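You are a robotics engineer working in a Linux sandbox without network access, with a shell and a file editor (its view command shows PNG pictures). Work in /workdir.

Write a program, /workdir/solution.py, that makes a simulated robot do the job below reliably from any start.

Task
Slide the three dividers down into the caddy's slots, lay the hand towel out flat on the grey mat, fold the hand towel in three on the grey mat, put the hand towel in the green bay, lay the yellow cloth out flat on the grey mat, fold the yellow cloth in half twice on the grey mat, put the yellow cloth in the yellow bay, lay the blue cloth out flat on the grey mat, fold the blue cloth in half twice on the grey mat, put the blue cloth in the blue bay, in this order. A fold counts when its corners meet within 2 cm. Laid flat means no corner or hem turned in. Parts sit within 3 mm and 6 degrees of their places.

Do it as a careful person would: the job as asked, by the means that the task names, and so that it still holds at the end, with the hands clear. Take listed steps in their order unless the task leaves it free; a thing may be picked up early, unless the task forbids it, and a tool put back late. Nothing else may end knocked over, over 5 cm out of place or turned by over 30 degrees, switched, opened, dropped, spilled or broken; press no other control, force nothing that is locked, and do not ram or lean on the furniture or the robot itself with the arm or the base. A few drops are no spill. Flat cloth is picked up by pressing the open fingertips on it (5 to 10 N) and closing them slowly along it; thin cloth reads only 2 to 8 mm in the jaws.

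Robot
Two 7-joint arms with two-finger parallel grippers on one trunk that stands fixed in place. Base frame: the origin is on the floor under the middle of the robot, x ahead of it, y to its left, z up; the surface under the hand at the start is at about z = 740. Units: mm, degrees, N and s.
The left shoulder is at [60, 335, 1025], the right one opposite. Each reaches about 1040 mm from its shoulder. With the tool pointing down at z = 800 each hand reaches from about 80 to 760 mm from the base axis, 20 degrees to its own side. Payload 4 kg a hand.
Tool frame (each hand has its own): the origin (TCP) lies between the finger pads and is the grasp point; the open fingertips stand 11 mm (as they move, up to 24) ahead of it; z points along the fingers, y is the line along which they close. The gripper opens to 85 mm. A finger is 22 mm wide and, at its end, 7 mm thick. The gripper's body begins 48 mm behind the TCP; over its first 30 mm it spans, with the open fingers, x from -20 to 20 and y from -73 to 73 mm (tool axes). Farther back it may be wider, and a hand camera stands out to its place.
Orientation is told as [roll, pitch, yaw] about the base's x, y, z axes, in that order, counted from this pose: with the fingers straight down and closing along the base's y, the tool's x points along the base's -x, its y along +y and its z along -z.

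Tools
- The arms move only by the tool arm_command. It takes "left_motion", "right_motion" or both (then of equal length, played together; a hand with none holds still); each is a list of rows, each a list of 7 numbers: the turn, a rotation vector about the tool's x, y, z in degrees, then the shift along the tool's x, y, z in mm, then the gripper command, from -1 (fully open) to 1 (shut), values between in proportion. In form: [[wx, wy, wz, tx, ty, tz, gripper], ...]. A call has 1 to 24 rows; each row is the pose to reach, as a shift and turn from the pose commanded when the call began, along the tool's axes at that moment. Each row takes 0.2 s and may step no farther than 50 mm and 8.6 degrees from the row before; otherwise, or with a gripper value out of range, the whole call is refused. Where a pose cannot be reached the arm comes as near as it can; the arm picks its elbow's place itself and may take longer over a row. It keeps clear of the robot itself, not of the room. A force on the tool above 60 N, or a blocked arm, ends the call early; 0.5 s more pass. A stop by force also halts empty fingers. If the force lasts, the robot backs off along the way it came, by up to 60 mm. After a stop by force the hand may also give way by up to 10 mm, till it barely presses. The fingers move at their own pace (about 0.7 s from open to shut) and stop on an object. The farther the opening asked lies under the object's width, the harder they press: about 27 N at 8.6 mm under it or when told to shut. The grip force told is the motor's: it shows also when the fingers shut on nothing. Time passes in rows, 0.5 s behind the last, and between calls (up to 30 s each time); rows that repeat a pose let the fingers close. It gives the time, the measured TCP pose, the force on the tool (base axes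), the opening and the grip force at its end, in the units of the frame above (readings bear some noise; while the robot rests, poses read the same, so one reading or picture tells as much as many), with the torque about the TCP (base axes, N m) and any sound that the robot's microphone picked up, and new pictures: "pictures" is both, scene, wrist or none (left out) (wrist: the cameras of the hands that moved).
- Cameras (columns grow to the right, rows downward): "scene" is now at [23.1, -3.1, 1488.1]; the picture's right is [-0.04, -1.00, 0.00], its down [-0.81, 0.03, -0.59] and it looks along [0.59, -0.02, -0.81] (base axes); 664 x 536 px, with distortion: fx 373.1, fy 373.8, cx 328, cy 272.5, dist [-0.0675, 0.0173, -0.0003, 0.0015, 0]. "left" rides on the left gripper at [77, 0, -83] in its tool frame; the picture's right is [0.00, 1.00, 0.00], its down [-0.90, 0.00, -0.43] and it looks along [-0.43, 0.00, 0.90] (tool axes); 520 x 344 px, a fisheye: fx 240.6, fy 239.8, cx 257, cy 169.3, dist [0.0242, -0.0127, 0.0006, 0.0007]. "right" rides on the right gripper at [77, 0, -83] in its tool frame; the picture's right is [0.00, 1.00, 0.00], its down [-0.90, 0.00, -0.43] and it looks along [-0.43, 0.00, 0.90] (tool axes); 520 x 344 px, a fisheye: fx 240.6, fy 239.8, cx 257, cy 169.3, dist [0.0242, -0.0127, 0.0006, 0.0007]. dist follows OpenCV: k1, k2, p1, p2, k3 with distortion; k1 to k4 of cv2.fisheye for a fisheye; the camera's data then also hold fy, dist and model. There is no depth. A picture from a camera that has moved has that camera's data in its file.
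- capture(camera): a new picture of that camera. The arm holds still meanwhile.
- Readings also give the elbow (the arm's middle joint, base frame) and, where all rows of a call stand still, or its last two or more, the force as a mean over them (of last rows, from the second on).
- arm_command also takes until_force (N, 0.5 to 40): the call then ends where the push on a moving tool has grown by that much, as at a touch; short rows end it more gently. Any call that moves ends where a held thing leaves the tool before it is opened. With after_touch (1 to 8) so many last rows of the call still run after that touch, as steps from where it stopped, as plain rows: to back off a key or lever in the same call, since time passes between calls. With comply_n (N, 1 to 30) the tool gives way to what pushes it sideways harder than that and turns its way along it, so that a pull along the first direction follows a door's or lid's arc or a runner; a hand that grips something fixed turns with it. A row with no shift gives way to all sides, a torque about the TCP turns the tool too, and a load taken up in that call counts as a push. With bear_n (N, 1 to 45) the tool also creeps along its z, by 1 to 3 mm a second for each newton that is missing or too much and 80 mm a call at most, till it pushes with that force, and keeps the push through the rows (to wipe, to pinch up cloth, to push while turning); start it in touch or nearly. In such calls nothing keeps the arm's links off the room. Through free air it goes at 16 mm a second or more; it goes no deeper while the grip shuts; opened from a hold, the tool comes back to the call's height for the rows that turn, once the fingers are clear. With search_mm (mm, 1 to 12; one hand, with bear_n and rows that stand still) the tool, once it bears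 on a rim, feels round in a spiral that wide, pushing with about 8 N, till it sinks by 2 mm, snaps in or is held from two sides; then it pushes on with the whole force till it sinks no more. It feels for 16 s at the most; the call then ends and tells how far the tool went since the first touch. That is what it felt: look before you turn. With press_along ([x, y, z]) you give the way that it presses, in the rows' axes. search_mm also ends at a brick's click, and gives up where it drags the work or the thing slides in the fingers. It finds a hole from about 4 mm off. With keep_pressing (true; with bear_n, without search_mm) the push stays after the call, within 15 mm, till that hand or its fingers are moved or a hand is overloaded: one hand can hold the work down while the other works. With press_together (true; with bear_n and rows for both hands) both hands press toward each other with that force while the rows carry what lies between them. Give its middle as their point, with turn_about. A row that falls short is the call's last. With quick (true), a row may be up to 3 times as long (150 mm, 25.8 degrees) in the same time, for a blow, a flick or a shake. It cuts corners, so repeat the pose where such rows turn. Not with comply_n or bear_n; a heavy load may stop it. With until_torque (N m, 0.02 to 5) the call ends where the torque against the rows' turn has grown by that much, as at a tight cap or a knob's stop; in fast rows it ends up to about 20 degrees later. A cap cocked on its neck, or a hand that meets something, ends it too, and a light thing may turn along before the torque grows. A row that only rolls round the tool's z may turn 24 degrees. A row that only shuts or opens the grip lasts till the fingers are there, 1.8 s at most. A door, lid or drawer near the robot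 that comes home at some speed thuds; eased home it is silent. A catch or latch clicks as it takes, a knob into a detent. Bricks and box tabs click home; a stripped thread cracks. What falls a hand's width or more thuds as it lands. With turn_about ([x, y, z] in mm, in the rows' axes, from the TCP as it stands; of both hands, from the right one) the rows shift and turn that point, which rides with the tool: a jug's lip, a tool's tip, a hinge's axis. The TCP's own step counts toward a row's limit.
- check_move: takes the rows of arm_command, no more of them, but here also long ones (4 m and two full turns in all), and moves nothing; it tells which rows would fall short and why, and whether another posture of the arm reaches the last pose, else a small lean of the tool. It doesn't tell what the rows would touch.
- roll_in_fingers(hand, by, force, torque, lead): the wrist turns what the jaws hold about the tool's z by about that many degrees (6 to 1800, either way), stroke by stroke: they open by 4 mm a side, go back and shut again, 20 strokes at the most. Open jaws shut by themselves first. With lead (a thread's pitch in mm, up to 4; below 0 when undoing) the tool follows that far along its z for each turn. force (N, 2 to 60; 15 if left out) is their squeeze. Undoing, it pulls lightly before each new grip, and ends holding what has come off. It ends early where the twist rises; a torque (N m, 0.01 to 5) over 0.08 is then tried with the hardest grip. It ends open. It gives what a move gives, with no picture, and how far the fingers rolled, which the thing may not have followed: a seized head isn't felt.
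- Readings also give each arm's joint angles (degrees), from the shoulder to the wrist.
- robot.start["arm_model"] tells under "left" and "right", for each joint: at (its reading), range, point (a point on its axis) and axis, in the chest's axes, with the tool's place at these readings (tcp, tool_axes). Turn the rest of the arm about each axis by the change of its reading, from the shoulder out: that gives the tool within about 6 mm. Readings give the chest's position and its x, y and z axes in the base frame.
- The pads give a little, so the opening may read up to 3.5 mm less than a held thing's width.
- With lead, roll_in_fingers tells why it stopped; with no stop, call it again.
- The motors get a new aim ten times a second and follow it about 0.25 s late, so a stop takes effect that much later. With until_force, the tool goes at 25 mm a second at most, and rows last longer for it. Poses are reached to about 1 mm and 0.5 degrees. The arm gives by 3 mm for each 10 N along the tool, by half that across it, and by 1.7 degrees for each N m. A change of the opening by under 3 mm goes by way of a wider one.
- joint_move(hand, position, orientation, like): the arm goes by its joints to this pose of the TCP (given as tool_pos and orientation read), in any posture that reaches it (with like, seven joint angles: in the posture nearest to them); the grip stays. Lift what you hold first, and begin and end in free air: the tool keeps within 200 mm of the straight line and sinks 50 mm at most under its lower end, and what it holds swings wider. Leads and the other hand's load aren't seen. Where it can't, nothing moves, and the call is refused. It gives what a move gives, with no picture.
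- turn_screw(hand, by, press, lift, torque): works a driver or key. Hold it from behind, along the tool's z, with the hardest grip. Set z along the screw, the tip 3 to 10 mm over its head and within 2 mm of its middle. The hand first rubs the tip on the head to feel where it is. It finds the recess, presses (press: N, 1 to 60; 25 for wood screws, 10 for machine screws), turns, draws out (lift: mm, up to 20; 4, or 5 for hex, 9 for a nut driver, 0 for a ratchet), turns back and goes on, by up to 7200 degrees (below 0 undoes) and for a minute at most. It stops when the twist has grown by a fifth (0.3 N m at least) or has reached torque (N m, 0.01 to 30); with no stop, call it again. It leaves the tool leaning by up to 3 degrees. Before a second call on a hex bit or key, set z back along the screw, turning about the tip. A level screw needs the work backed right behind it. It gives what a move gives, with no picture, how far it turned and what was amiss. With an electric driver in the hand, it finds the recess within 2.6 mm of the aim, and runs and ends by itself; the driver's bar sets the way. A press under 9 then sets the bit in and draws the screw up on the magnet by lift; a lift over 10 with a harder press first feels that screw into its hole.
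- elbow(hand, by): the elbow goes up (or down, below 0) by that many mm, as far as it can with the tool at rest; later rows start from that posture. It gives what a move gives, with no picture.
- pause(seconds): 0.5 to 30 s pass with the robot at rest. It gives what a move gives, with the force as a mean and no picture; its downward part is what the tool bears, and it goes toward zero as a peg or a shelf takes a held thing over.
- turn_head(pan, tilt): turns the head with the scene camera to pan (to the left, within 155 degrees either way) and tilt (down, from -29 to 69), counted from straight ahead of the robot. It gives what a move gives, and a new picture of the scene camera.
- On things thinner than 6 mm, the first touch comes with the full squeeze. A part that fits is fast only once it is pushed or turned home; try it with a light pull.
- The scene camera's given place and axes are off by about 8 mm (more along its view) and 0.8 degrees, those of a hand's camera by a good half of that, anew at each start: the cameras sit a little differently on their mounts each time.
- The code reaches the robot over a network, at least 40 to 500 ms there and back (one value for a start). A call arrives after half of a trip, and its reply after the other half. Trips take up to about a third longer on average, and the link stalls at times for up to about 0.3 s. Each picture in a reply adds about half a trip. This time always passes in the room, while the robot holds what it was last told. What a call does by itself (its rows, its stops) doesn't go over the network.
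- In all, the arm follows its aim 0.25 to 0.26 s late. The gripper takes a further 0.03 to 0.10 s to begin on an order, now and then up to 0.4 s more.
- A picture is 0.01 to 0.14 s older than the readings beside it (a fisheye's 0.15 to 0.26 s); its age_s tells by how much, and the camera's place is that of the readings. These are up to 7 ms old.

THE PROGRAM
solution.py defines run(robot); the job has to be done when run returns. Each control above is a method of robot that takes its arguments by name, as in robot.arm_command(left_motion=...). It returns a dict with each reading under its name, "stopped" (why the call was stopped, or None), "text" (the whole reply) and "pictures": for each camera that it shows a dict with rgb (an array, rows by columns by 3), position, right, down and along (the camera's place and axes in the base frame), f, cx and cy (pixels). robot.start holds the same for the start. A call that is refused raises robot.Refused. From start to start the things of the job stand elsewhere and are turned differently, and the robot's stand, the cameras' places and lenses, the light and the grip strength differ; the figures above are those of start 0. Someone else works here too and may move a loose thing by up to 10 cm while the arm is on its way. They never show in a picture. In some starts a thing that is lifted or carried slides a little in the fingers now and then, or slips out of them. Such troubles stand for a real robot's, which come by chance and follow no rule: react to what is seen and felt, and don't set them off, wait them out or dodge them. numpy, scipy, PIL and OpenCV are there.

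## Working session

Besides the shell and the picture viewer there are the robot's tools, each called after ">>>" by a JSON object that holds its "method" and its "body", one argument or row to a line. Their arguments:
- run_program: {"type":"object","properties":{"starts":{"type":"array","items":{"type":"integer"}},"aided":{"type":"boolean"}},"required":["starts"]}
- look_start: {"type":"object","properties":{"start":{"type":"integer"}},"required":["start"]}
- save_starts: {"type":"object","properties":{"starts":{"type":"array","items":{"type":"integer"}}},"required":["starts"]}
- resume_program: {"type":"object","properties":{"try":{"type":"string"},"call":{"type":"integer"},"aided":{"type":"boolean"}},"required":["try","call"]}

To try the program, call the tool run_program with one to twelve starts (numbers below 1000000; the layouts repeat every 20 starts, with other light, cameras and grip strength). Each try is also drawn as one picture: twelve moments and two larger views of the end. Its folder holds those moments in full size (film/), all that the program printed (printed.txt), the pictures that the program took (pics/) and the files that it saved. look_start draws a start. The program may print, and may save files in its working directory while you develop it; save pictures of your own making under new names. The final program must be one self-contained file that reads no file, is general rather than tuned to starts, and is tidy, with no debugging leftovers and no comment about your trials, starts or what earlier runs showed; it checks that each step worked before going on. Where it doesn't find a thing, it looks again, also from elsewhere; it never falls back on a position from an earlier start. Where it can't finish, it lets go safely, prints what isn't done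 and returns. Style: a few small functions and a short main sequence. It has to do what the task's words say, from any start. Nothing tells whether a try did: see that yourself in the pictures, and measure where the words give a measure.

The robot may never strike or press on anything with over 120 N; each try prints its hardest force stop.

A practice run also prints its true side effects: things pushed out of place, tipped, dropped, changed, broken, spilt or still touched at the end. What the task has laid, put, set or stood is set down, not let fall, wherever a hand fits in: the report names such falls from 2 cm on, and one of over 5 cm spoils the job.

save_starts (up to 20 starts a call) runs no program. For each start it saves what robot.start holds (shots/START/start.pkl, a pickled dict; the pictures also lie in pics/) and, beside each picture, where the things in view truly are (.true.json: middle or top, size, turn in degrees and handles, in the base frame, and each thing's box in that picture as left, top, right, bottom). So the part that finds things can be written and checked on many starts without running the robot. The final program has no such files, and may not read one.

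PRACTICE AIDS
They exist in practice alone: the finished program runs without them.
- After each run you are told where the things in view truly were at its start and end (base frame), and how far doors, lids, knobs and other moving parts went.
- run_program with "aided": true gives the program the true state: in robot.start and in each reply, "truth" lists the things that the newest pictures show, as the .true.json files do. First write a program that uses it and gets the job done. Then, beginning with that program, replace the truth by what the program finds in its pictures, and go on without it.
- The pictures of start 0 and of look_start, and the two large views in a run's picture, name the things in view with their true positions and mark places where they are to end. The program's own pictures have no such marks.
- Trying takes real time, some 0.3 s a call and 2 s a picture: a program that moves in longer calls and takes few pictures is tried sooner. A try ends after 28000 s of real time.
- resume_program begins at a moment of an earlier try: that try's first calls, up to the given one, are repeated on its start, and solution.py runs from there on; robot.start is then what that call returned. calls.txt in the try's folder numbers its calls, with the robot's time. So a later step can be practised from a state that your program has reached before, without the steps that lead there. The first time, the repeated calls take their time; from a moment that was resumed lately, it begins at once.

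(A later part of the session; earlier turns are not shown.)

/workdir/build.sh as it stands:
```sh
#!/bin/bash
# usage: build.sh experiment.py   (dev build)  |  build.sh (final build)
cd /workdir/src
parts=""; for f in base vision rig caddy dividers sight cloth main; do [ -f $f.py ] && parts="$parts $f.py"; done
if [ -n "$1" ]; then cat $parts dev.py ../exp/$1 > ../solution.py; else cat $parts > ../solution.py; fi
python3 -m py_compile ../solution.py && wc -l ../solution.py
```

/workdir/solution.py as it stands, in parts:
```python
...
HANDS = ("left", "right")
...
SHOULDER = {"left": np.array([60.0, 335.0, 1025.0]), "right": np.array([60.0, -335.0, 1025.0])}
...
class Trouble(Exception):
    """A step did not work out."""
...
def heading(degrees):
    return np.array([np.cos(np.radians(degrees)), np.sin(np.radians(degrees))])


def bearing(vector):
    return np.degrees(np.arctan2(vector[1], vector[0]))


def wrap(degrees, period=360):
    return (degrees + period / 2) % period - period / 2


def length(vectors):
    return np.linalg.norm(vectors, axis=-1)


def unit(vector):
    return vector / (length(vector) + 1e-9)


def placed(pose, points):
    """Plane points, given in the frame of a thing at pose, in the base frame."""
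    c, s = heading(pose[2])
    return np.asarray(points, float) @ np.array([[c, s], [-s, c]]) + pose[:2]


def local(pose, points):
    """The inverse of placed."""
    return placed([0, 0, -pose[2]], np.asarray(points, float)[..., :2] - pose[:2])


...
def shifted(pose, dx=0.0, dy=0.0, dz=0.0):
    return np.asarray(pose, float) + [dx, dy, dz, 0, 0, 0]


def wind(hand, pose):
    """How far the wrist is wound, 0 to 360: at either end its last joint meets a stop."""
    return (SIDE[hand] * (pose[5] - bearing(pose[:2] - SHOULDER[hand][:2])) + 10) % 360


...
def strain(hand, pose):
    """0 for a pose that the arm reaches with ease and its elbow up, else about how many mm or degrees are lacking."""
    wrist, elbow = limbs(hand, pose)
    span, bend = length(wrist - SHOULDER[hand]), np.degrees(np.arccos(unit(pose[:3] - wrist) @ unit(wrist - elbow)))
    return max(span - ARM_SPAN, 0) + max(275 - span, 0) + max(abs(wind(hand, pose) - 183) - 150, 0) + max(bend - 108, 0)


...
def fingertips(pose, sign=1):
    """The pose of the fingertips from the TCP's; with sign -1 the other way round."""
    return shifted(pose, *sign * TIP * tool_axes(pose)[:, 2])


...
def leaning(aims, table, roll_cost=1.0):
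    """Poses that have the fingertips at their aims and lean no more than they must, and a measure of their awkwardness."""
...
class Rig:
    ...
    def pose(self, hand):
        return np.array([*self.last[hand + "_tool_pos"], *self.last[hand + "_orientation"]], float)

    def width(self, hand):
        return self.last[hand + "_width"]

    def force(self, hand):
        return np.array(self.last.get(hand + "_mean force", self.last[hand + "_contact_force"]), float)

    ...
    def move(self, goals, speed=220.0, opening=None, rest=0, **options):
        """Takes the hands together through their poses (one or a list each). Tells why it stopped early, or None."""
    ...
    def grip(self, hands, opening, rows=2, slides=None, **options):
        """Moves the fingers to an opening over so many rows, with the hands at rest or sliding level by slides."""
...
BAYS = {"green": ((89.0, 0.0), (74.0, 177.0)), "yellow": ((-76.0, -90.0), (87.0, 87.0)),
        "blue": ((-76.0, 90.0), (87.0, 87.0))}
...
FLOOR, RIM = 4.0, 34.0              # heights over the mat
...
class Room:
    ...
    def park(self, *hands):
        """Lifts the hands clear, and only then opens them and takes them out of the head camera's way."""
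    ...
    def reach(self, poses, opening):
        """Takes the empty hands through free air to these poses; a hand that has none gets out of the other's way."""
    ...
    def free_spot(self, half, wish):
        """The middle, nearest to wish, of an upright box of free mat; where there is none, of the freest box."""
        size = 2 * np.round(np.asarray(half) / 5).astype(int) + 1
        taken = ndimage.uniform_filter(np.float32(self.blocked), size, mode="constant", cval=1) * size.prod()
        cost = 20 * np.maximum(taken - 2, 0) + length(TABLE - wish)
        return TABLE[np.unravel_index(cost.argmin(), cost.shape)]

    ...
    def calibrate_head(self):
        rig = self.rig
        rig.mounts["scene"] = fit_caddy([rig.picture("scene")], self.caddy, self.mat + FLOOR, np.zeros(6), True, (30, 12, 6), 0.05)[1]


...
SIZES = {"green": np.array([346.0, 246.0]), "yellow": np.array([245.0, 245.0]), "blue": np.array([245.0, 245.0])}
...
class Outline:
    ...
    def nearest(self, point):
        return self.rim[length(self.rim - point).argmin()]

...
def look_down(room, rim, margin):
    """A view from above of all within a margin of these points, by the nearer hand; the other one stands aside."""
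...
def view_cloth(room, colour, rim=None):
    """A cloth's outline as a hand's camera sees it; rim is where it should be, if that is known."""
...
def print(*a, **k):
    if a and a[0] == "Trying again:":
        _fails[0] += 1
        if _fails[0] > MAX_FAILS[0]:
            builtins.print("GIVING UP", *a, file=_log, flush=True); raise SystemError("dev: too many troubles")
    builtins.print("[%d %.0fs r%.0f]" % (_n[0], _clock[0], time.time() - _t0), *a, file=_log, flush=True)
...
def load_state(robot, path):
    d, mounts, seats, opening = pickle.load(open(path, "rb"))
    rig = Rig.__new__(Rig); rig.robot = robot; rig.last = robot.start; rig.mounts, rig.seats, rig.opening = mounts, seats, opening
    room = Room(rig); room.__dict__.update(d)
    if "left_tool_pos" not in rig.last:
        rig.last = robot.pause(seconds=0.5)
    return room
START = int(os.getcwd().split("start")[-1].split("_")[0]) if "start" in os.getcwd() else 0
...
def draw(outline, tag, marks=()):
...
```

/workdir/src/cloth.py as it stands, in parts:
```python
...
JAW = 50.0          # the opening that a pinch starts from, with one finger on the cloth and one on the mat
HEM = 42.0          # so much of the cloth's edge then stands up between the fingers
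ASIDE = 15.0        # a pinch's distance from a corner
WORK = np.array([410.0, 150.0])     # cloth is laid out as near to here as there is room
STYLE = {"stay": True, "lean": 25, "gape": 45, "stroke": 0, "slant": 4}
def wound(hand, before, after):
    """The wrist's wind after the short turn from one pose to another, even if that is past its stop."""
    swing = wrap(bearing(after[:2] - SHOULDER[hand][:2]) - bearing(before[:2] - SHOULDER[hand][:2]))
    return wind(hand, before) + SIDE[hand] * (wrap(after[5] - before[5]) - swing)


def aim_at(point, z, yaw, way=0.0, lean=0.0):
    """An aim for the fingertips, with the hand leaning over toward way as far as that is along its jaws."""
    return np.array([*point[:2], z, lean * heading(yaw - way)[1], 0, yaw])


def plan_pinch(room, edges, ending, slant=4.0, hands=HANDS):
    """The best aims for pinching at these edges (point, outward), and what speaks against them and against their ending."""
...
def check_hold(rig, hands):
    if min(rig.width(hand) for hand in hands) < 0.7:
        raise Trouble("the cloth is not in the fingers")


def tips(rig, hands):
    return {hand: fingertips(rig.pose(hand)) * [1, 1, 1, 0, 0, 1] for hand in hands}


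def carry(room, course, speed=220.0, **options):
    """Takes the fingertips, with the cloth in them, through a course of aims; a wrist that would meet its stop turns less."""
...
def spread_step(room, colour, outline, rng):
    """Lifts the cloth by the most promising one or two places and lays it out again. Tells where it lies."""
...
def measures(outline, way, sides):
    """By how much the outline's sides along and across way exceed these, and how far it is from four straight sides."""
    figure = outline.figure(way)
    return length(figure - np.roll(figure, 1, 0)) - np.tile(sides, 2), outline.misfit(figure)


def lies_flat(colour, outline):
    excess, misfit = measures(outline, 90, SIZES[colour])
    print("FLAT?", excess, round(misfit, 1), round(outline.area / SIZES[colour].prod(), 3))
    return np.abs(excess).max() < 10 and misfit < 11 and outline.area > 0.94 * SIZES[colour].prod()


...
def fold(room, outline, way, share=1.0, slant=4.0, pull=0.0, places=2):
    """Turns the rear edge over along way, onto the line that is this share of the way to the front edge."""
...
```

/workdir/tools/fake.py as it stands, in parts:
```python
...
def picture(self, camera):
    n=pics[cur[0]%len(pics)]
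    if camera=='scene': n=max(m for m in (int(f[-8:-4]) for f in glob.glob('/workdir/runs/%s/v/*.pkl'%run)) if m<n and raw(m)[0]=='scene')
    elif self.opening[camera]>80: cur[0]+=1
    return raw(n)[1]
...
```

View /workdir/view/m.png

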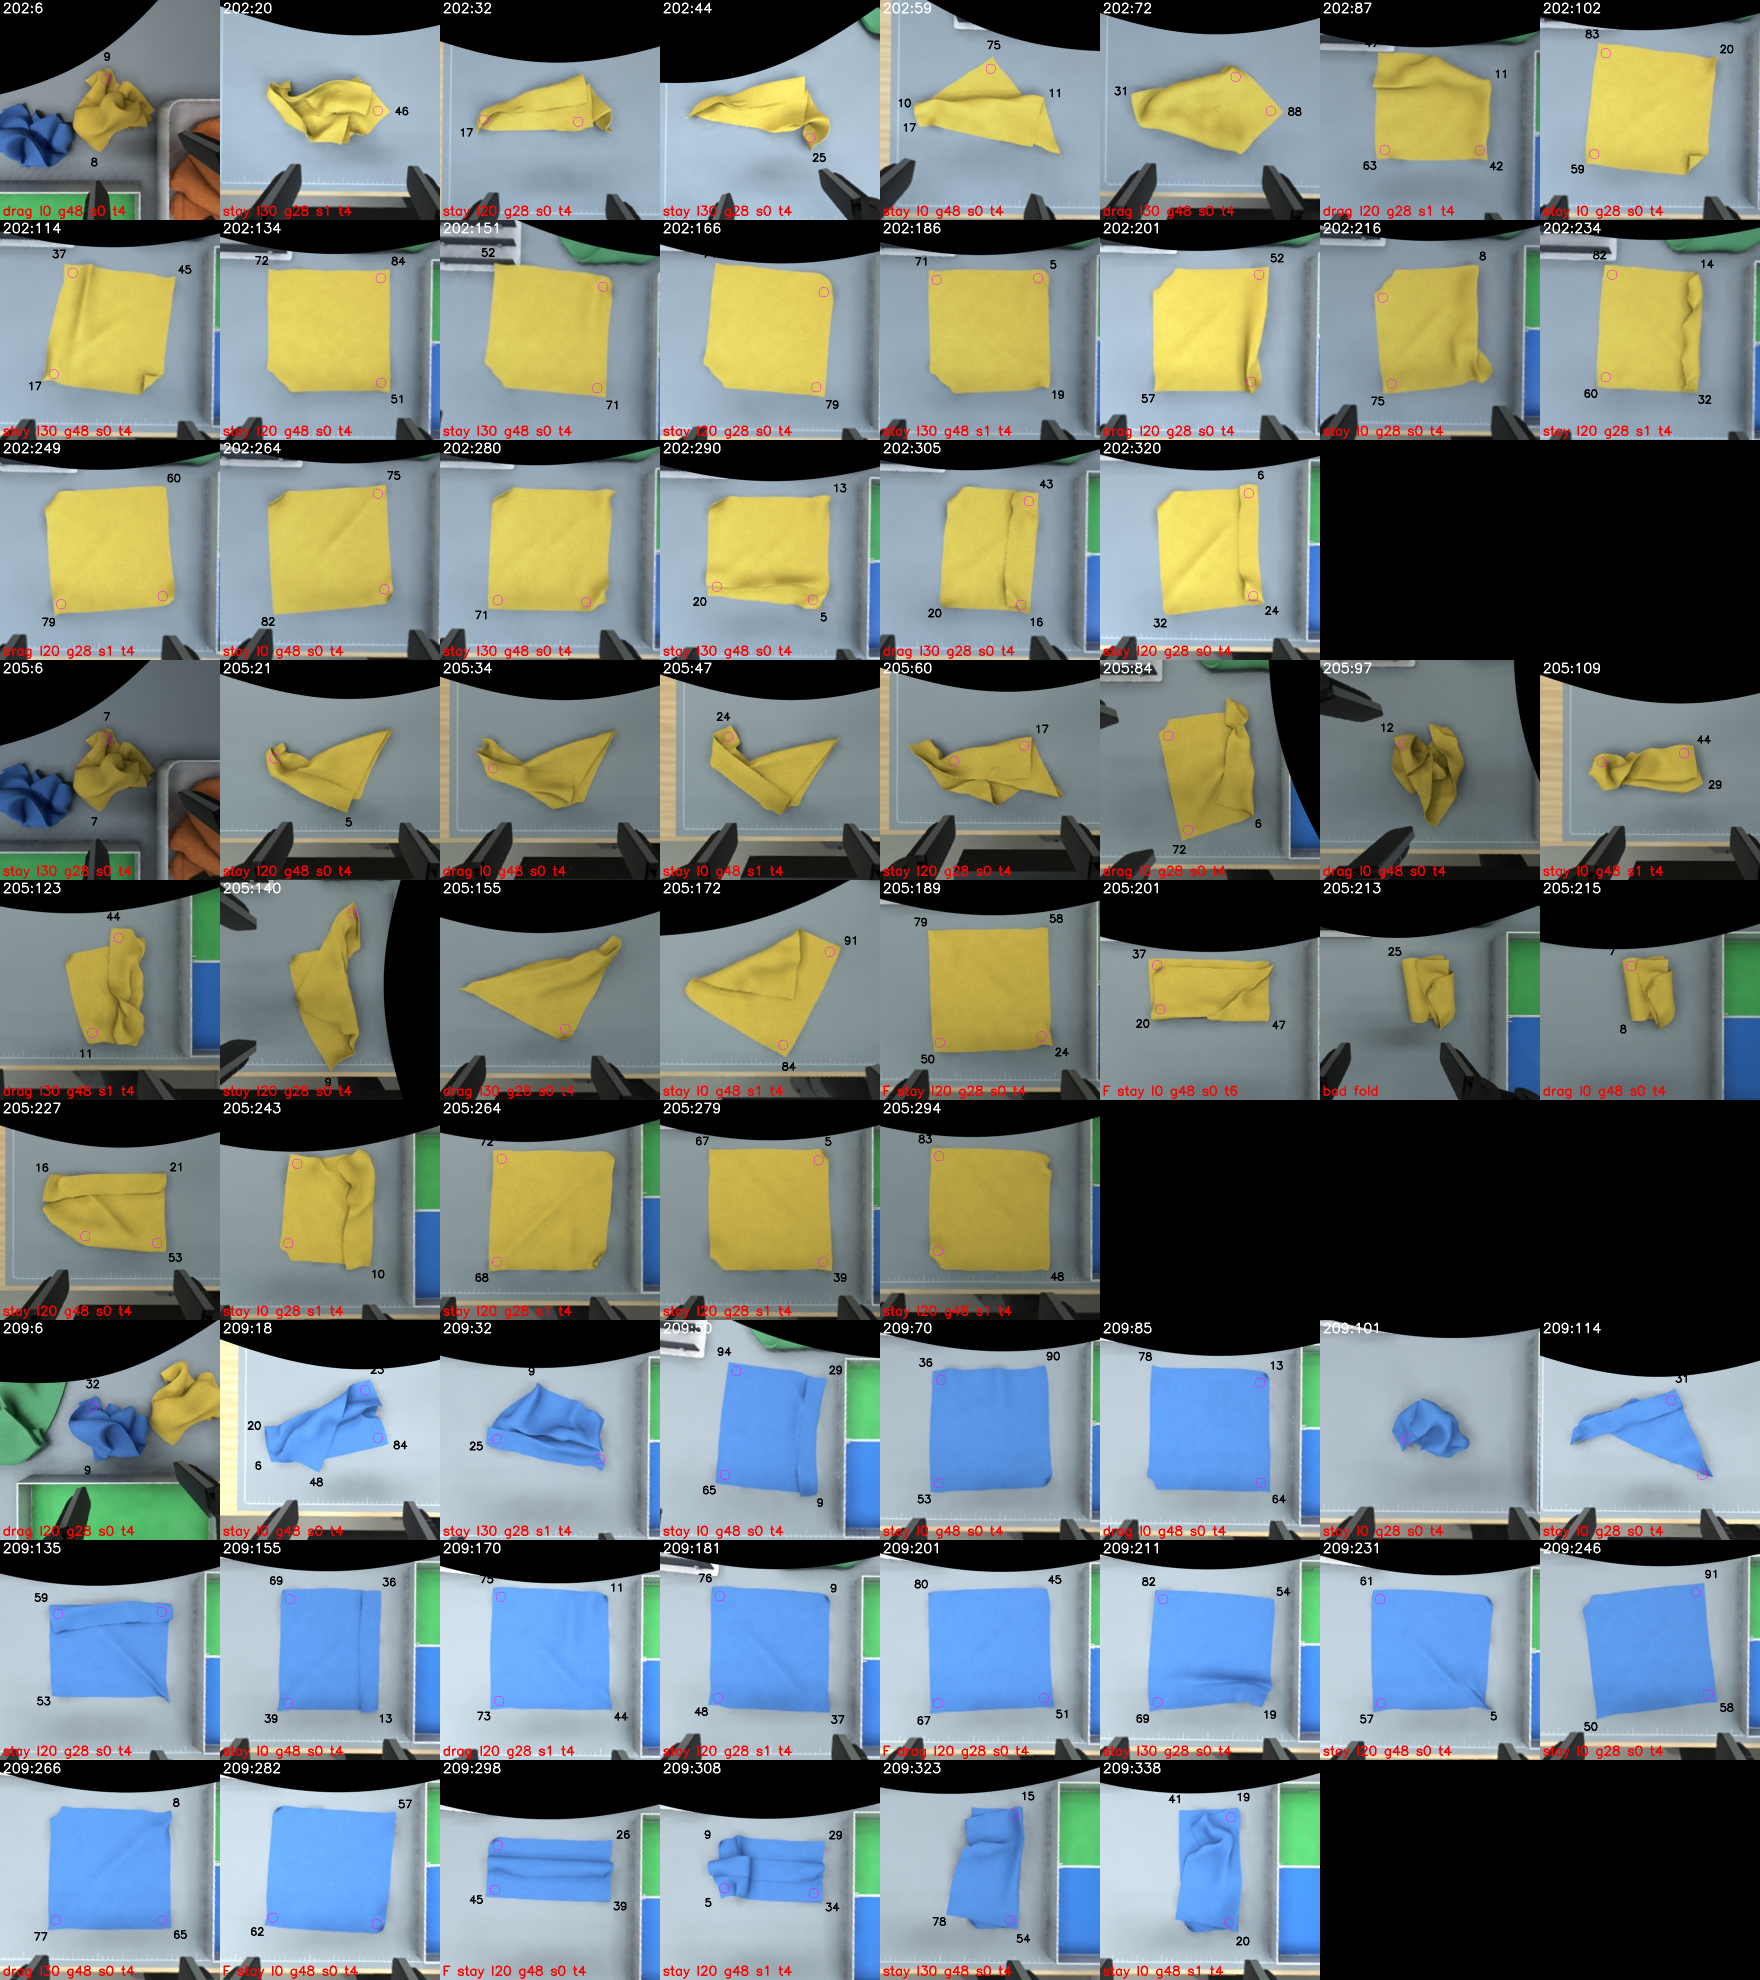

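```bash
cd /workdir && cat > tools/zo.py <<'E'
import sys, cv2, numpy as np, glob
# zo.py cols scale size run_start:n@cx,cy ... crops of o/*.png
cols, sc, size = int(sys.argv[1]), float(sys.argv[2]), int(sys.argv[3]); ims=[]
for spec in sys.argv[4:]:
    r,rest=spec.split(':'); n,c=rest.split('@'); cx,cy=map(int,c.split(',')); a,b=r.split('_')
    im=cv2.imread('/workdir/runs/%s_start%s/o/%04d.png'%(a,b,int(n)))
    im=cv2.getRectSubPix(im,(size,size),(cx,cy)); im=cv2.resize(im,None,fx=sc,fy=sc,interpolation=cv2.INTER_CUBIC)
    cv2.putText(im,b+':'+n,(4,14),0,0.5,(0,0,255),1); ims.append(im)
H,W=ims[0].shape[:2]; rows=(len(ims)+cols-1)//cols
M=np.zeros((H*rows,W*cols,3),np.uint8)
for k,i in enumerate(ims): M[(k//cols)*H:(k//cols+1)*H,(k%cols)*W:(k%cols+1)*W]=i
cv2.imwrite('/workdir/view/m.png',M)
E
python3 tools/zo.py 5 3 110 014_202:102@730,0 >/dev/null 2>&1; python3 tools/zo.py 5 3 110 014_202:102@300,320 014_202:114@300,320 014_202:134@120,315 014_202:151@120,315 014_202:186@120,315 014_202:201@120,120 014_202:249@120,120 014_202:264@120,120 014_202:280@120,120 014_202:305@120,120 014_205:264@310,320 014_205:279@120,320 014_205:294@320,120 014_209:70@320,320 014_209:266@120,120
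```

```text
(no output)
```

View /workdir/view/m.png

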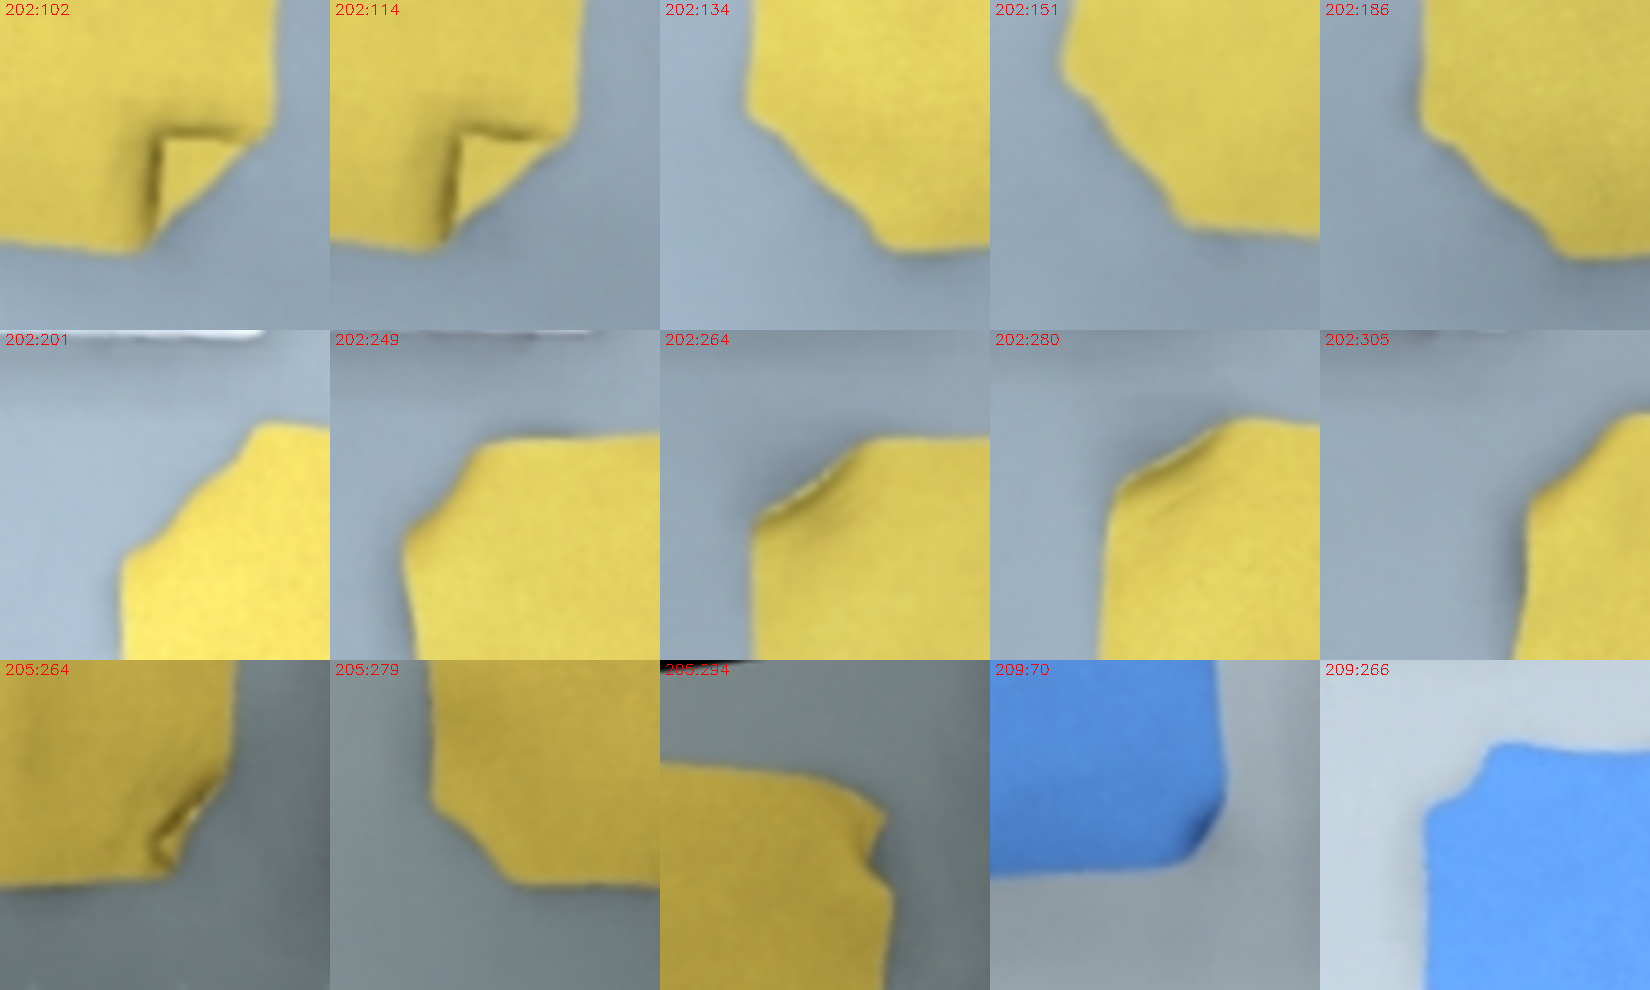

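```bash
cd /workdir && cp src/cloth.py old/cloth_014.py
cat > exp/e4.py <<'E'
def begin(robot):
    room = load_state(robot, "/workdir/runs/010_start%d/state_survey.pkl" % START)
    room.park(*HANDS); room.calibrate_head()
    return room
def style_tag():
    return "h%d a%d l%d g%d t%d %s" % (HEM, ASIDE, STYLE["lean"], STYLE["gape"], STYLE["slant"], "film" if STYLE.get("film") else "")
def film(rig, hands, tag):
    if STYLE.get("film"):
        for hand in hands: rig.picture(hand)
        print("FILM", tag)
def pinch(room, aims, jaw=None, force=10):
    rig = room.rig; jaw = jaw or JAW
    poses = leaning(aims, room.mat, 20)[0]
    room.reach({hand: shifted(pose, dz=60) for hand, pose in poses.items()}, jaw)
    if rig.move({hand: shifted(pose, dz=24 + (jaw > 60) * -8) for hand, pose in poses.items()}, 120):
        raise Trouble("a hand was stopped on its way to the cloth")
    rig.move({hand: shifted(pose, dz=1 + (jaw > 60) * -12) for hand, pose in poses.items()}, 25, until_force=5)
    rig.grip(poses, jaw, rows=3, bear_n=force)
    inward = {hand: np.sign(aim[3]) * heading(aim[5] + 90) for hand, aim in aims.items()}
    for goal in ([jaw * 0.66, jaw * 0.4, jaw * 0.2] if STYLE.get("film") else []) + [0]:
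        for _ in range(3):
            rig.opening.update({hand: min(rig.width(hand), jaw) for hand in poses})
            rows = max(int((max(rig.opening[hand] for hand in poses) - goal) / 4.5), 1)
            if not rig.grip(poses, goal, rows, {hand: way * (rig.opening[hand] - goal) / 2 for hand, way in inward.items()}, bear_n=force):
                break
        film(rig, poses, "close %d" % goal)
    shut = {h: rig.width(h) for h in poses}
    rig.move({hand: shifted(rig.pose(hand), dz=13) for hand in poses}, 60, rest=1)
    for h in poses: print("PINCH", h, "tilt", poses[h][3:5], "shut", shut[h], "lifted", rig.width(h))
    room.sides = {hand: np.sign(aim[3]) for hand, aim in aims.items()}
    check_hold(rig, poses)
def release(room, ways):
    rig = room.rig
    print("RELEASE natural", {h: round(heading(rig.pose(h)[5] - 90 * room.sides[h] - ways[h])[0], 1) for h in ways}, {h: rig.width(h) for h in ways})
    if STYLE.get("film"):
        rig.grip(ways, 11, rows=1); film(rig, ways, "open 11")
    rig.grip(ways, STYLE["gape"], rows=1); film(rig, ways, "open")
    rig.move({hand: [shifted(rig.pose(hand), *ahead * heading(way), up) for ahead, up in ((15, 30), (25, 90))] for hand, way in ways.items()}, 150)
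def put_down(room):
    rig = room.rig
    shut = [hand for hand in HANDS if rig.opening[hand] < 10]
    holding = [hand for hand in shut if rig.width(hand) > 0.7]
    if holding and rig.pose(holding[0])[2] > room.mat + 70:
        shift = room.free_spot((110, 110), WORK + (0, 80)) - rig.pose(holding[0])[:2]
        rig.move({hand: [shifted(rig.pose(hand), *shift), shifted(rig.pose(hand), *shift, room.mat + 70 - rig.pose(holding[0])[2])] for hand in shut}, 150)
    if shut:
        rig.grip(shut, 50, rows=1)

def pair_aims(room, points, way):
    """Both hands over two points, closing along way, the cameras turned away from each other if possible."""
    plans = []
    for order, turns in product(permutations(HANDS), product((90, -90), repeat=2)):
        aims = {hand: aim_at(point, room.mat, way + turn) for hand, point, turn in zip(order, points, turns)}
        if max(strain(hand, aim) for hand, aim in aims.items()) < 250:
            plans.append((leaning(aims, room.mat, 20)[1], aims))
    return min(plans, key=lambda plan: plan[0], default=(np.inf, None))

def hang_and_lay(room, aims, hang, way, end, floor, drag, clear=15):
    """From the pinch: lift till it hangs, then lay it along way with the hands' middle ending at end."""
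    rig = room.rig
    now = tips(rig, aims); middle = np.mean([a[:2] for a in now.values()], 0)
    turn = wrap(way - (next(iter(now.values()))[5] + 90), 180)
    def at(point, z, lean=0.0, turn=turn):
        return {hand: aim_at(placed([*point, turn], a[:2] - middle), z, a[5] + turn, way, lean) for hand, a in now.items()}
    start = end - (hang + drag) * heading(way)
    high = floor + hang + clear
    carry(room, [at(middle, room.mat + hang * 0.6, 0, 0), at(middle, high, 0, 0), at(start, high, STYLE["lean"]), at(start, floor + hang + 8, STYLE["lean"])], 120, rest=2)
    rig.picture("scene")
    carry(room, [at(start + (end - start) * k, floor + hang + 8 + (14 - hang - 8) * k, STYLE["lean"]) for k in (0.25, 0.5, 0.75, 1)], 110, rest=1)
    release(room, dict.fromkeys(aims, way))

def fold_by_middle(room, outline, way, jaw, aside=15, force=10):
    rear_left, rear_right, front_right, front_left = outline.figure(way)
    left, right = (rear_left + front_left) / 2, (rear_right + front_right) / 2
    across, way = unit(left - right), bearing(left - right) - 90
    half = (length(rear_left - front_left) + length(rear_right - front_right)) / 4
    cost, aims = pair_aims(room, [left - aside * across, right + aside * across], way)
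    print("MIDDLE", round(cost, 1), aims)
    draw(outline, "M j%d f%d l%d" % (jaw, force, STYLE["lean"]), aims.values())
    pinch(room, aims, jaw, force)
    hang = half - jaw / 2
    way = 90 * round(way / 90)
    end = (left + right) / 2 + (half / 2 - jaw / 2) * heading(way)
    hang_and_lay(room, aims, hang, way, end, room.mat, 35)
    return placed([*end, way], [(u, v) for u in (jaw / 2, -hang) for v in (-length(left - right) / 2, length(left - right) / 2)])

def stow_by_two(room, colour, outline, spine, hem):
    globals().update(HEM=hem, JAW=hem + 10)
    rear_left, rear_right, front_right, front_left = outline.figure(spine)
    across, outward = unit(front_left - front_right), bearing(front_left - front_right) - 90
    depth = length(front_left + front_right - rear_left - rear_right) / 2
    cost, aims = plan_pinch(room, [(outline.nearest(p), outward) for p in (front_left - 15 * across, front_right + 15 * across)], lambda a: a)
    print("STOW2", round(cost, 1), aims); draw(outline, "S2 " + style_tag(), aims.values())
    pinch(room, aims)
    way = room.caddy[2] + wrap(spine - room.caddy[2], 90) * 0 + 90 * round((spine - room.caddy[2]) / 90)
    bay = placed(room.caddy, BAYS[colour][0])
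    hang_and_lay(room, aims, depth - hem, way, bay + (depth / 2 - hem + 8) * heading(way), room.mat + FLOOR, 15, RIM + 20)

def stow_by_middle(room, colour, outline, way, jaw):
    rig = room.rig
    figure = outline.figure(way); middle = figure.mean(0); way = bearing(figure[0] - figure[1]) - 90
    bay = placed(room.caddy, BAYS[colour][0]); turn = wrap(room.caddy[2] - way, 90)
    plans = []
    for hand, yaw in product(HANDS, (way + 90, way - 90)):
        a, b = aim_at(middle, room.mat, yaw), aim_at(bay, room.mat + FLOOR, yaw + turn)
        plans.append((strain(hand, fingertips(a, -1)) + strain(hand, fingertips(b, -1)) + 0.01 * abs(wound(hand, a, b) - 183), hand, a, b))
    cost, hand, a, b = min(plans, key=lambda p: p[0])
    print("STOW1", cost, hand); draw(outline, "S1 j%d" % jaw, [a])
    pinch(room, {hand: a}, jaw)
    carry(room, [{hand: shifted(a, dz=130)}, {hand: shifted(b, dz=130)}], 150, rest=1)
    rig.picture("scene"); rig.picture(hand)
    carry(room, [{hand: shifted(b, dz=25)}], 80)
    carry(room, [{hand: shifted(b, dz=0)}], 25, until_force=3)
    rig.opening[hand] = rig.width(hand)
    rig.grip([hand], jaw, rows=int(jaw / 4), bear_n=6)
    rig.move({hand: shifted(rig.pose(hand), dz=90)}, 120)

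def one_hand(room, points, way):
    plans = [(sum(strain(hand, fingertips(aim_at(p, room.mat, yaw), -1)) for p in points) + 0.02 * abs(wind(hand, aim_at(points[0], 0, yaw)) - 183)
              + 0.02 * length(points[0] - SHOULDER[hand][:2]), hand, yaw) for hand, yaw in product(HANDS, (way + 90, way - 90))]
    return min(plans)[1:]
def touch(room, aims, opening, force):
    rig = room.rig
    poses = leaning(aims, room.mat, 20)[0]
    room.reach({hand: shifted(pose, dz=50) for hand, pose in poses.items()}, opening)
    rig.move({hand: shifted(pose, dz=14) for hand, pose in poses.items()}, 120)
    rig.move({hand: shifted(pose, dz=-1) for hand, pose in poses.items()}, 15, until_force=2)
    rig.grip(poses, opening, rows=3, bear_n=force)
    print("TOUCH", {h: (round(fingertips(rig.pose(h))[2] - room.mat, 1), round(rig.force(h)[2], 1)) for h in poses})
def repair(room, outline, corner, kind):
    rig = room.rig
    way = bearing(corner - outline.figure(0).mean(0)); d = heading(way)
    depth = -local([*corner, way], outline.rim)[:, 0].max()
    print("REPAIR", kind, round(depth, 1))
    if kind == "part":          # both fingertips press just inside the flap and part, the inner one staying
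        point = corner - (2 * depth + 16) * d
        hand, yaw = one_hand(room, [point], way); draw(outline, kind, [point])
        touch(room, {hand: aim_at(point, room.mat, yaw, way, -1.5)}, 3, 5); film(rig, [hand], "touch")
        gap = min(2 * depth + 25, 80)
        rig.grip([hand], gap, int(gap / 4), {hand: d * gap / 2}, bear_n=5); film(rig, [hand], "parted")
        rig.move({hand: shifted(rig.pose(hand), dz=60)}, 120)
    if kind == "roll":          # press on the tuck and draw it inward, then part the fingers to smooth it out
        point = corner - (depth + 6) * d
        hand, yaw = one_hand(room, [point], way); draw(outline, kind, [point])
        touch(room, {hand: aim_at(point, room.mat, yaw)}, 3, 4); film(rig, [hand], "touch")
        rig.grip([hand], 3, 10, {hand: -d * (2 * depth + 10)}, bear_n=4); film(rig, [hand], "in")
        rig.grip([hand], 3, 10, {hand: d * (2 * depth + 10)}, bear_n=4); film(rig, [hand], "out")
        rig.move({hand: shifted(rig.pose(hand), dz=60)}, 120)
    if kind == "plough":        # one hand holds the middle down, the other strokes outward
        points = [corner - 190 * d, corner - (2 * depth + 18) * d]
        cost, aims = pair_aims(room, points, way); draw(outline, kind, points)
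        mover = min(aims, key=lambda h: length(aims[h][:2] - corner)); anchor, = set(HANDS) - {mover}
        touch(room, aims, 3, 2)
        rig.move({anchor: shifted(rig.pose(anchor), dz=-3)}, 20)
        film(rig, [mover], "touch")
        rig.grip([mover], 3, 12, {mover: d * (2 * depth + 35)}, bear_n=1.5); film(rig, [mover], "stroked")
        print("after", rig.force(mover), rig.force(anchor))
        rig.move({hand: shifted(rig.pose(hand), dz=60) for hand in HANDS}, 120)
    return outline.rim

def dev(robot):
    room = begin(robot); rig = room.rig; rng = np.random.default_rng(START + 15)
    folder = START in (106, 111, 119, 201, 202, 203, 204)
    order = ["yellow", "blue"] if START % 2 else ["blue", "yellow"]
    def style(vary):
        hem = float(rng.choice([22, 30, 42])) if vary else 42.0
        globals().update(HEM=hem, JAW=hem + 8, ASIDE=float(rng.choice([13, 26])) if vary else 15.0)
        STYLE.update(stay=True, lean=int(rng.choice([20, 35])), gape=30, stroke=0, slant=4, film=vary and rng.random() < 0.35)
    def folded(colour, rim, way, sides):
        o = view_cloth(room, colour, rim)
        excess, misfit = measures(o, way, sides)
        print("FOLDED?", excess, round(misfit, 1))
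        if excess.max() > 25 or excess.min() < -35 or misfit > 30:
            draw(o, "bad fold"); raise Trouble("bad fold")
        return o
    for colour in order:
        rim, repairs = None, 0
        while _clock[0] < 560:
            try:
                o = view_cloth(room, colour, rim); rim = o.rim
                flat = lies_flat(colour, o)
                excess, misfit = measures(o, 90, SIZES[colour]); share = o.area / SIZES[colour].prod()
                style(share > 0.8 and not folder)
                figure = o.figure(0); gaps = length(figure[:, None] - o.rim).min(1)
                nearly = share > 0.9 and np.abs(excess).max() < 16 and misfit < 32
                if not folder and nearly and gaps.max() > 7 and repairs < 4:
                    repairs += 1; STYLE["film"] = True
                    rim = repair(room, o, figure[gaps.argmax()], str(rng.choice(["part", "roll", "plough"]))); continue
                if not (folder and nearly):
                    repairs = 0
                    rim = spread_step(room, colour, o, rng); continue
                STYLE["film"] = False
                o = folded(colour, fold_by_middle(room, o, -90, float(rng.choice([30, 44]))), 0, (245, 123)); style(False)
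                if rng.random() < 0.7:
                    rim = fold_by_middle(room, o, 0, float(rng.choice([40, 56])), 15, int(rng.choice([10, 16]))); spine = 0
                else:
                    rim = fold(room, o, 0); spine = 180
                o = folded(colour, rim, 0, (123, 123)); style(False)
                if rng.random() < 0.6:
                    stow_by_two(room, colour, o, spine, float(rng.choice([30, 42])))
                else:
                    stow_by_middle(room, colour, o, float(rng.choice([0, 90])), 80)
                mid, half = BAYS[colour]
                o.middle = placed(room.caddy, mid)
                o.view = look_down(room, placed(room.caddy, mid + np.array(half) * np.array([(1, 1), (1, -1), (-1, 1), (-1, -1)])), 10)
                draw(o, "stowed"); print("STOWED", colour)
                break
            except Trouble as t:
                print("trouble:", t); put_down(room); rim = None
E
cat tools/fake.py | head -50; ./build.sh e4.py; python3 -c "import ast;ast.parse(open('solution.py').read())"
```

```text
# dry run of solution.py against a kinematic stand-in that replays stored pictures: catches plain coding errors only
import sys, os, pickle, glob, numpy as np
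run, pics = sys.argv[1], [int(a) for a in sys.argv[2:]]
os.makedirs('/tmp/fake_start'+run.split('start')[1], exist_ok=True); os.chdir('/tmp/fake_start'+run.split('start')[1])
exec(open('/workdir/solution.py').read().replace('def run(', 'def run_('))
def raw(n): return pickle.load(open('/workdir/runs/%s/v/%04d.pkl'%(run,n),'rb'))
class Fake:
    Refused = KeyError
    def __init__(s):
        s.st = dict(raw(4)[3]); s.start = s.st; s.st['text']='clock'; s.st['stopped']=None; s.k = 0
    def out(s): s.st = dict(s.st, clock=s.st['clock']+4, stopped=None); return s.st
    def joint_move(s, hand, position, orientation, like):
        s.st[hand+'_tool_pos'], s.st[hand+'_orientation'] = position, orientation; s.j(hand); return s.out()
    def j(s,h): s.st[h+'_joint angles']=[-12]*6+[185-wind(h,np.array([*s.st[h+'_tool_pos'],*s.st[h+'_orientation']]))]
    def arm_command(s, **k):
        for h in HANDS:
            if h+'_motion' in k:
                rows=np.array(k[h+'_motion']); assert len(rows)<=24
                p=np.array([*s.st[h+'_tool_pos'],*s.st[h+'_orientation']]); A=tool_axes(p); r=rows[-1]
                R=A@Rotation.from_rotvec(r[:3],degrees=True).as_matrix()@np.diag([-1,1,-1])
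                s.st[h+'_tool_pos']=(p[:3]+A@r[3:6]).tolist(); s.st[h+'_orientation']=Rotation.from_matrix(R).as_euler('xyz',degrees=True).tolist()
                s.st[h+'_width']=max(3,(1-r[6])*42.5); s.j(h)
        return s.out()
    def pause(s,**k): return s.out()
    def turn_head(s,**k): return s.out()
fake=Fake(); cur=[0]
def picture(self, camera):
    n=pics[cur[0]%len(pics)]
    if camera=='scene': n=max(m for m in (int(f[-8:-4]) for f in glob.glob('/workdir/runs/%s/v/*.pkl'%run)) if m<n and raw(m)[0]=='scene')
    elif self.opening[camera]>80: cur[0]+=1
    return raw(n)[1]
Rig.picture=picture
dev(Spy(fake))
1627 ../solution.py
```

```bash
cd /workdir && sed -e 's/if excess.max() > 25 or excess.min() < -35 or misfit > 30:/if False:/' -i solution.py && sed -i 's/folder = START in (106,/folder = START in (208, 106,/' solution.py && timeout 250 python3 tools/fake.py 010_start208 80 2>&1 | tail -5; cut -c1-220 /tmp/fake_start208/log.txt | head -40; ./build.sh e4.py; sed -i 's/gaps.max() > 7 and/gaps.max() > 0 and/' solution.py; timeout 200 python3 tools/fake.py 010_start208 80 2>&1 | tail -5;  cut -c1-200 /tmp/fake_start208/log.txt | grep -v FILM | head -24; ./build.sh e4.py
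```

```text
[8 41s r12] trouble: the blue cloth is not to be seen whole
[17 77s r14] trouble: the blue cloth is not to be seen whole
[26 113s r16] trouble: the blue cloth is not to be seen whole
[35 149s r18] trouble: the blue cloth is not to be seen whole
[44 185s r20] trouble: the blue cloth is not to be seen whole
[53 221s r23] trouble: the blue cloth is not to be seen whole
[62 257s r25] trouble: the blue cloth is not to be seen whole
[71 293s r27] trouble: the blue cloth is not to be seen whole
[80 329s r30] trouble: the blue cloth is not to be seen whole
[89 365s r32] trouble: the blue cloth is not to be seen whole
[98 401s r35] trouble: the blue cloth is not to be seen whole
[107 437s r37] trouble: the blue cloth is not to be seen whole
[116 473s r39] trouble: the blue cloth is not to be seen whole
[125 509s r42] trouble: the blue cloth is not to be seen whole
[134 545s r44] trouble: the blue cloth is not to be seen whole
[143 581s r46] trouble: the blue cloth is not to be seen whole
1627 ../solution.py
[8 41s r11] trouble: the blue cloth is not to be seen whole
[17 77s r13] trouble: the blue cloth is not to be seen whole
[26 113s r16] trouble: the blue cloth is not to be seen whole
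[35 149s r18] trouble: the blue cloth is not to be seen whole
[44 185s r20] trouble: the blue cloth is not to be seen whole
[53 221s r22] trouble: the blue cloth is not to be seen whole
[62 257s r24] trouble: the blue cloth is not to be seen whole
[71 293s r26] trouble: the blue cloth is not to be seen whole
[80 329s r28] trouble: the blue cloth is not to be seen whole
[89 365s r31] trouble: the blue cloth is not to be seen whole
[98 401s r32] trouble: the blue cloth is not to be seen whole
[107 437s r34] trouble: the blue cloth is not to be seen whole
[116 473s r37] trouble: the blue cloth is not to be seen whole
[125 509s r39] trouble: the blue cloth is not to be seen whole
[134 545s r41] trouble: the blue cloth is not to be seen whole
[143 581s r44] trouble: the blue cloth is not to be seen whole
1627 ../solution.py
```

```bash
cd /workdir && P='s/for colour in order:/for colour in ["yellow"]*4:/; s/while _clock\[0\] < 560/while _clock[0] < 500/'; sed -i -e "$P" -e 's/if excess.max() > 25 or excess.min() < -35 or misfit > 30:/if False:/; s/folder = START in (106,/folder = START in (208, 106,/' solution.py && timeout 250 python3 tools/fake.py 010_start208 80 2>&1 | tail -5; cut -c1-200 /tmp/fake_start208/log.txt | grep -v "PINCH\|FLAT\|FOLDED" | head -24; ./build.sh e4.py; sed -i -e "$P" -e 's/gaps.max() > 7 and/gaps.max() > 0 and/' solution.py; timeout 200 python3 tools/fake.py 010_start208 80 2>&1 | tail -5;  cut -c1-150 /tmp/fake_start208/log.txt | grep -v "FILM\|FLAT" | head -16; ./build.sh e4.py
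```

```text
[1 13s r9] MIDDLE 0.0 {'left': array([ 456.7,  260.1,  740.8,   -0. ,    0. , -173.2]), 'right': array([246. , 235. , 740.8,   0. ,   0. ,   6.8])}
[9 45s r10] RELEASE natural {'left': np.float64(-0.0), 'right': np.float64(0.0)} {'left': 3, 'right': 3}
[12 57s r11] MIDDLE 0.0 {'left': array([339.1, 353.3, 740.8,   0. ,   0. ,  96.6]), 'right': array([363.7, 141.9, 740.8,   0. ,   0. ,  96.6])}
[21 93s r11] RELEASE natural {'left': np.float64(-0.0), 'right': np.float64(-0.1)} {'left': 3, 'right': 3}
[25 109s r11] STOW1 0.2191590441259811 right
[37 157s r11] STOWED yellow
[39 165s r12] MIDDLE 0.0 {'left': array([ 456.7,  260.1,  740.8,   -0. ,    0. , -173.2]), 'right': array([246. , 235. , 740.8,   0. ,   0. ,   6.8])}
[47 197s r13] RELEASE natural {'left': np.float64(-0.0), 'right': np.float64(0.0)} {'left': 3, 'right': 3}
[50 209s r13] MIDDLE 0.0 {'left': array([339.1, 353.3, 740.8,   0. ,   0. ,  96.6]), 'right': array([363.7, 141.9, 740.8,   0. ,   0. ,  96.6])}
[59 245s r14] RELEASE natural {'left': np.float64(0.0), 'right': np.float64(-0.1)} {'left': 3, 'right': 3}
[63 261s r15] STOW2 1.5 {'left': array([443.5, 365.8, 740.8,  -4. ,   0. , -83.6]), 'right': array([467. , 154.6, 740.8,  -4. ,   0. , -83.6])}
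[72 297s r15] RELEASE natural {'left': np.float64(1.0), 'right': np.float64(1.0)} {'left': 3, 'right': 3}
[75 309s r15] STOWED yellow
[78 321s r17] MIDDLE 0.0 {'left': array([ 456.7,  260.1,  740.8,   -0. ,    0. , -173.2]), 'right': array([246. , 235. , 740.8,   0. ,   0. ,   6.8])}
[86 353s r17] RELEASE natural {'left': np.float64(-0.0), 'right': np.float64(0.0)} {'left': 3, 'right': 3}
[89 365s r18] MIDDLE 0.0 {'left': array([339.1, 353.3, 740.8,   0. ,   0. ,  96.6]), 'right': array([363.7, 141.9, 740.8,   0. ,   0. ,  96.6])}
[98 401s r18] RELEASE natural {'left': np.float64(0.0), 'right': np.float64(-0.1)} {'left': 3, 'right': 3}
[102 417s r20] STOW2 1.5 {'left': array([449.5, 366.5, 740.8,  -4. ,   0. , -83.6]), 'right': array([472.9, 155.2, 740.8,  -4. ,   0. , -83.6])}
[111 453s r20] RELEASE natural {'left': np.float64(1.0), 'right': np.float64(1.0)} {'left': 3, 'right': 3}
[114 465s r20] STOWED yellow
[117 477s r21] MIDDLE 0.0 {'left': array([ 456.7,  260.1,  740.8,   -0. ,    0. , -173.2]), 'right': array([246. , 235. , 740.8,   0. ,   0. ,   6.8])}
[125 509s r22] RELEASE natural {'left': np.float64(-0.0), 'right': np.float64(0.0)} {'left': 3, 'right': 3}
[128 521s r23] MIDDLE 0.0 {'left': array([339.1, 353.3, 740.8,   0. ,   0. ,  96.6]), 'right': array([363.7, 141.9, 740.8,   0. ,   0. ,  96.6])}
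[137 557s r24] RELEASE natural {'left': np.float64(-0.0), 'right': np.float64(-0.1)} {'left': 3, 'right': 3}
1627 ../solution.py
[1 13s r9] REPAIR roll 10.1
[5 29s r9] TOUCH {'left': (np.float64(-1.0), np.float64(-0.2))}
[10 49s r9] REPAIR plough 10.2
[14 65s r10] TOUCH {'left': (np.float64(-1.0), np.float64(-0.2)), 'right': (np.float64(-1.0), np.float64(-0.2))}
[16 73s r10] after [-0.1  0.4 -0.2] [ 0.2 -0.5 -0.2]
[19 85s r11] REPAIR roll 10.0
[23 101s r11] TOUCH {'left': (np.float64(-1.0), np.float64(-0.2))}
[28 121s r12] REPAIR part 10.1
[32 137s r12] TOUCH {'left': (np.float64(-1.0), np.float64(-0.2))}
[36 153s r14] PLAN (np.float64(4.59), np.float64(1.5)) {'right': array([474.3, 167. , 740.8,  -4. ,   0. , -85.2]), 'left': array([455.3, 353.3, 740.8
[42 177s r14] PINCH right tilt [-4.  0.] shut 3 lifted 3
[42 177s r14] PINCH left tilt [-4.  0.] shut 3 lifted 3
[44 185s r14] taut 317 326.4823227814083 90
[46 193s r15] RELEASE natural {'left': np.float64(1.0), 'right': np.float64(1.0)} {'left': 3, 'right': 3}
[49 205s r16] REPAIR part 10.0
[53 221s r16] TOUCH {'left': (np.float64(-1.0), np.float64(-0.2))}
1627 ../solution.py
```

```bash
cd /workdir && sed -i 's/    globals().update(HEM=hem, JAW=hem + 10)/    globals().update(HEM=hem, JAW=hem + 10); STYLE["lean"] = 18/' exp/e4.py && ./build.sh e4.py
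```

```text
1627 ../solution.py
```

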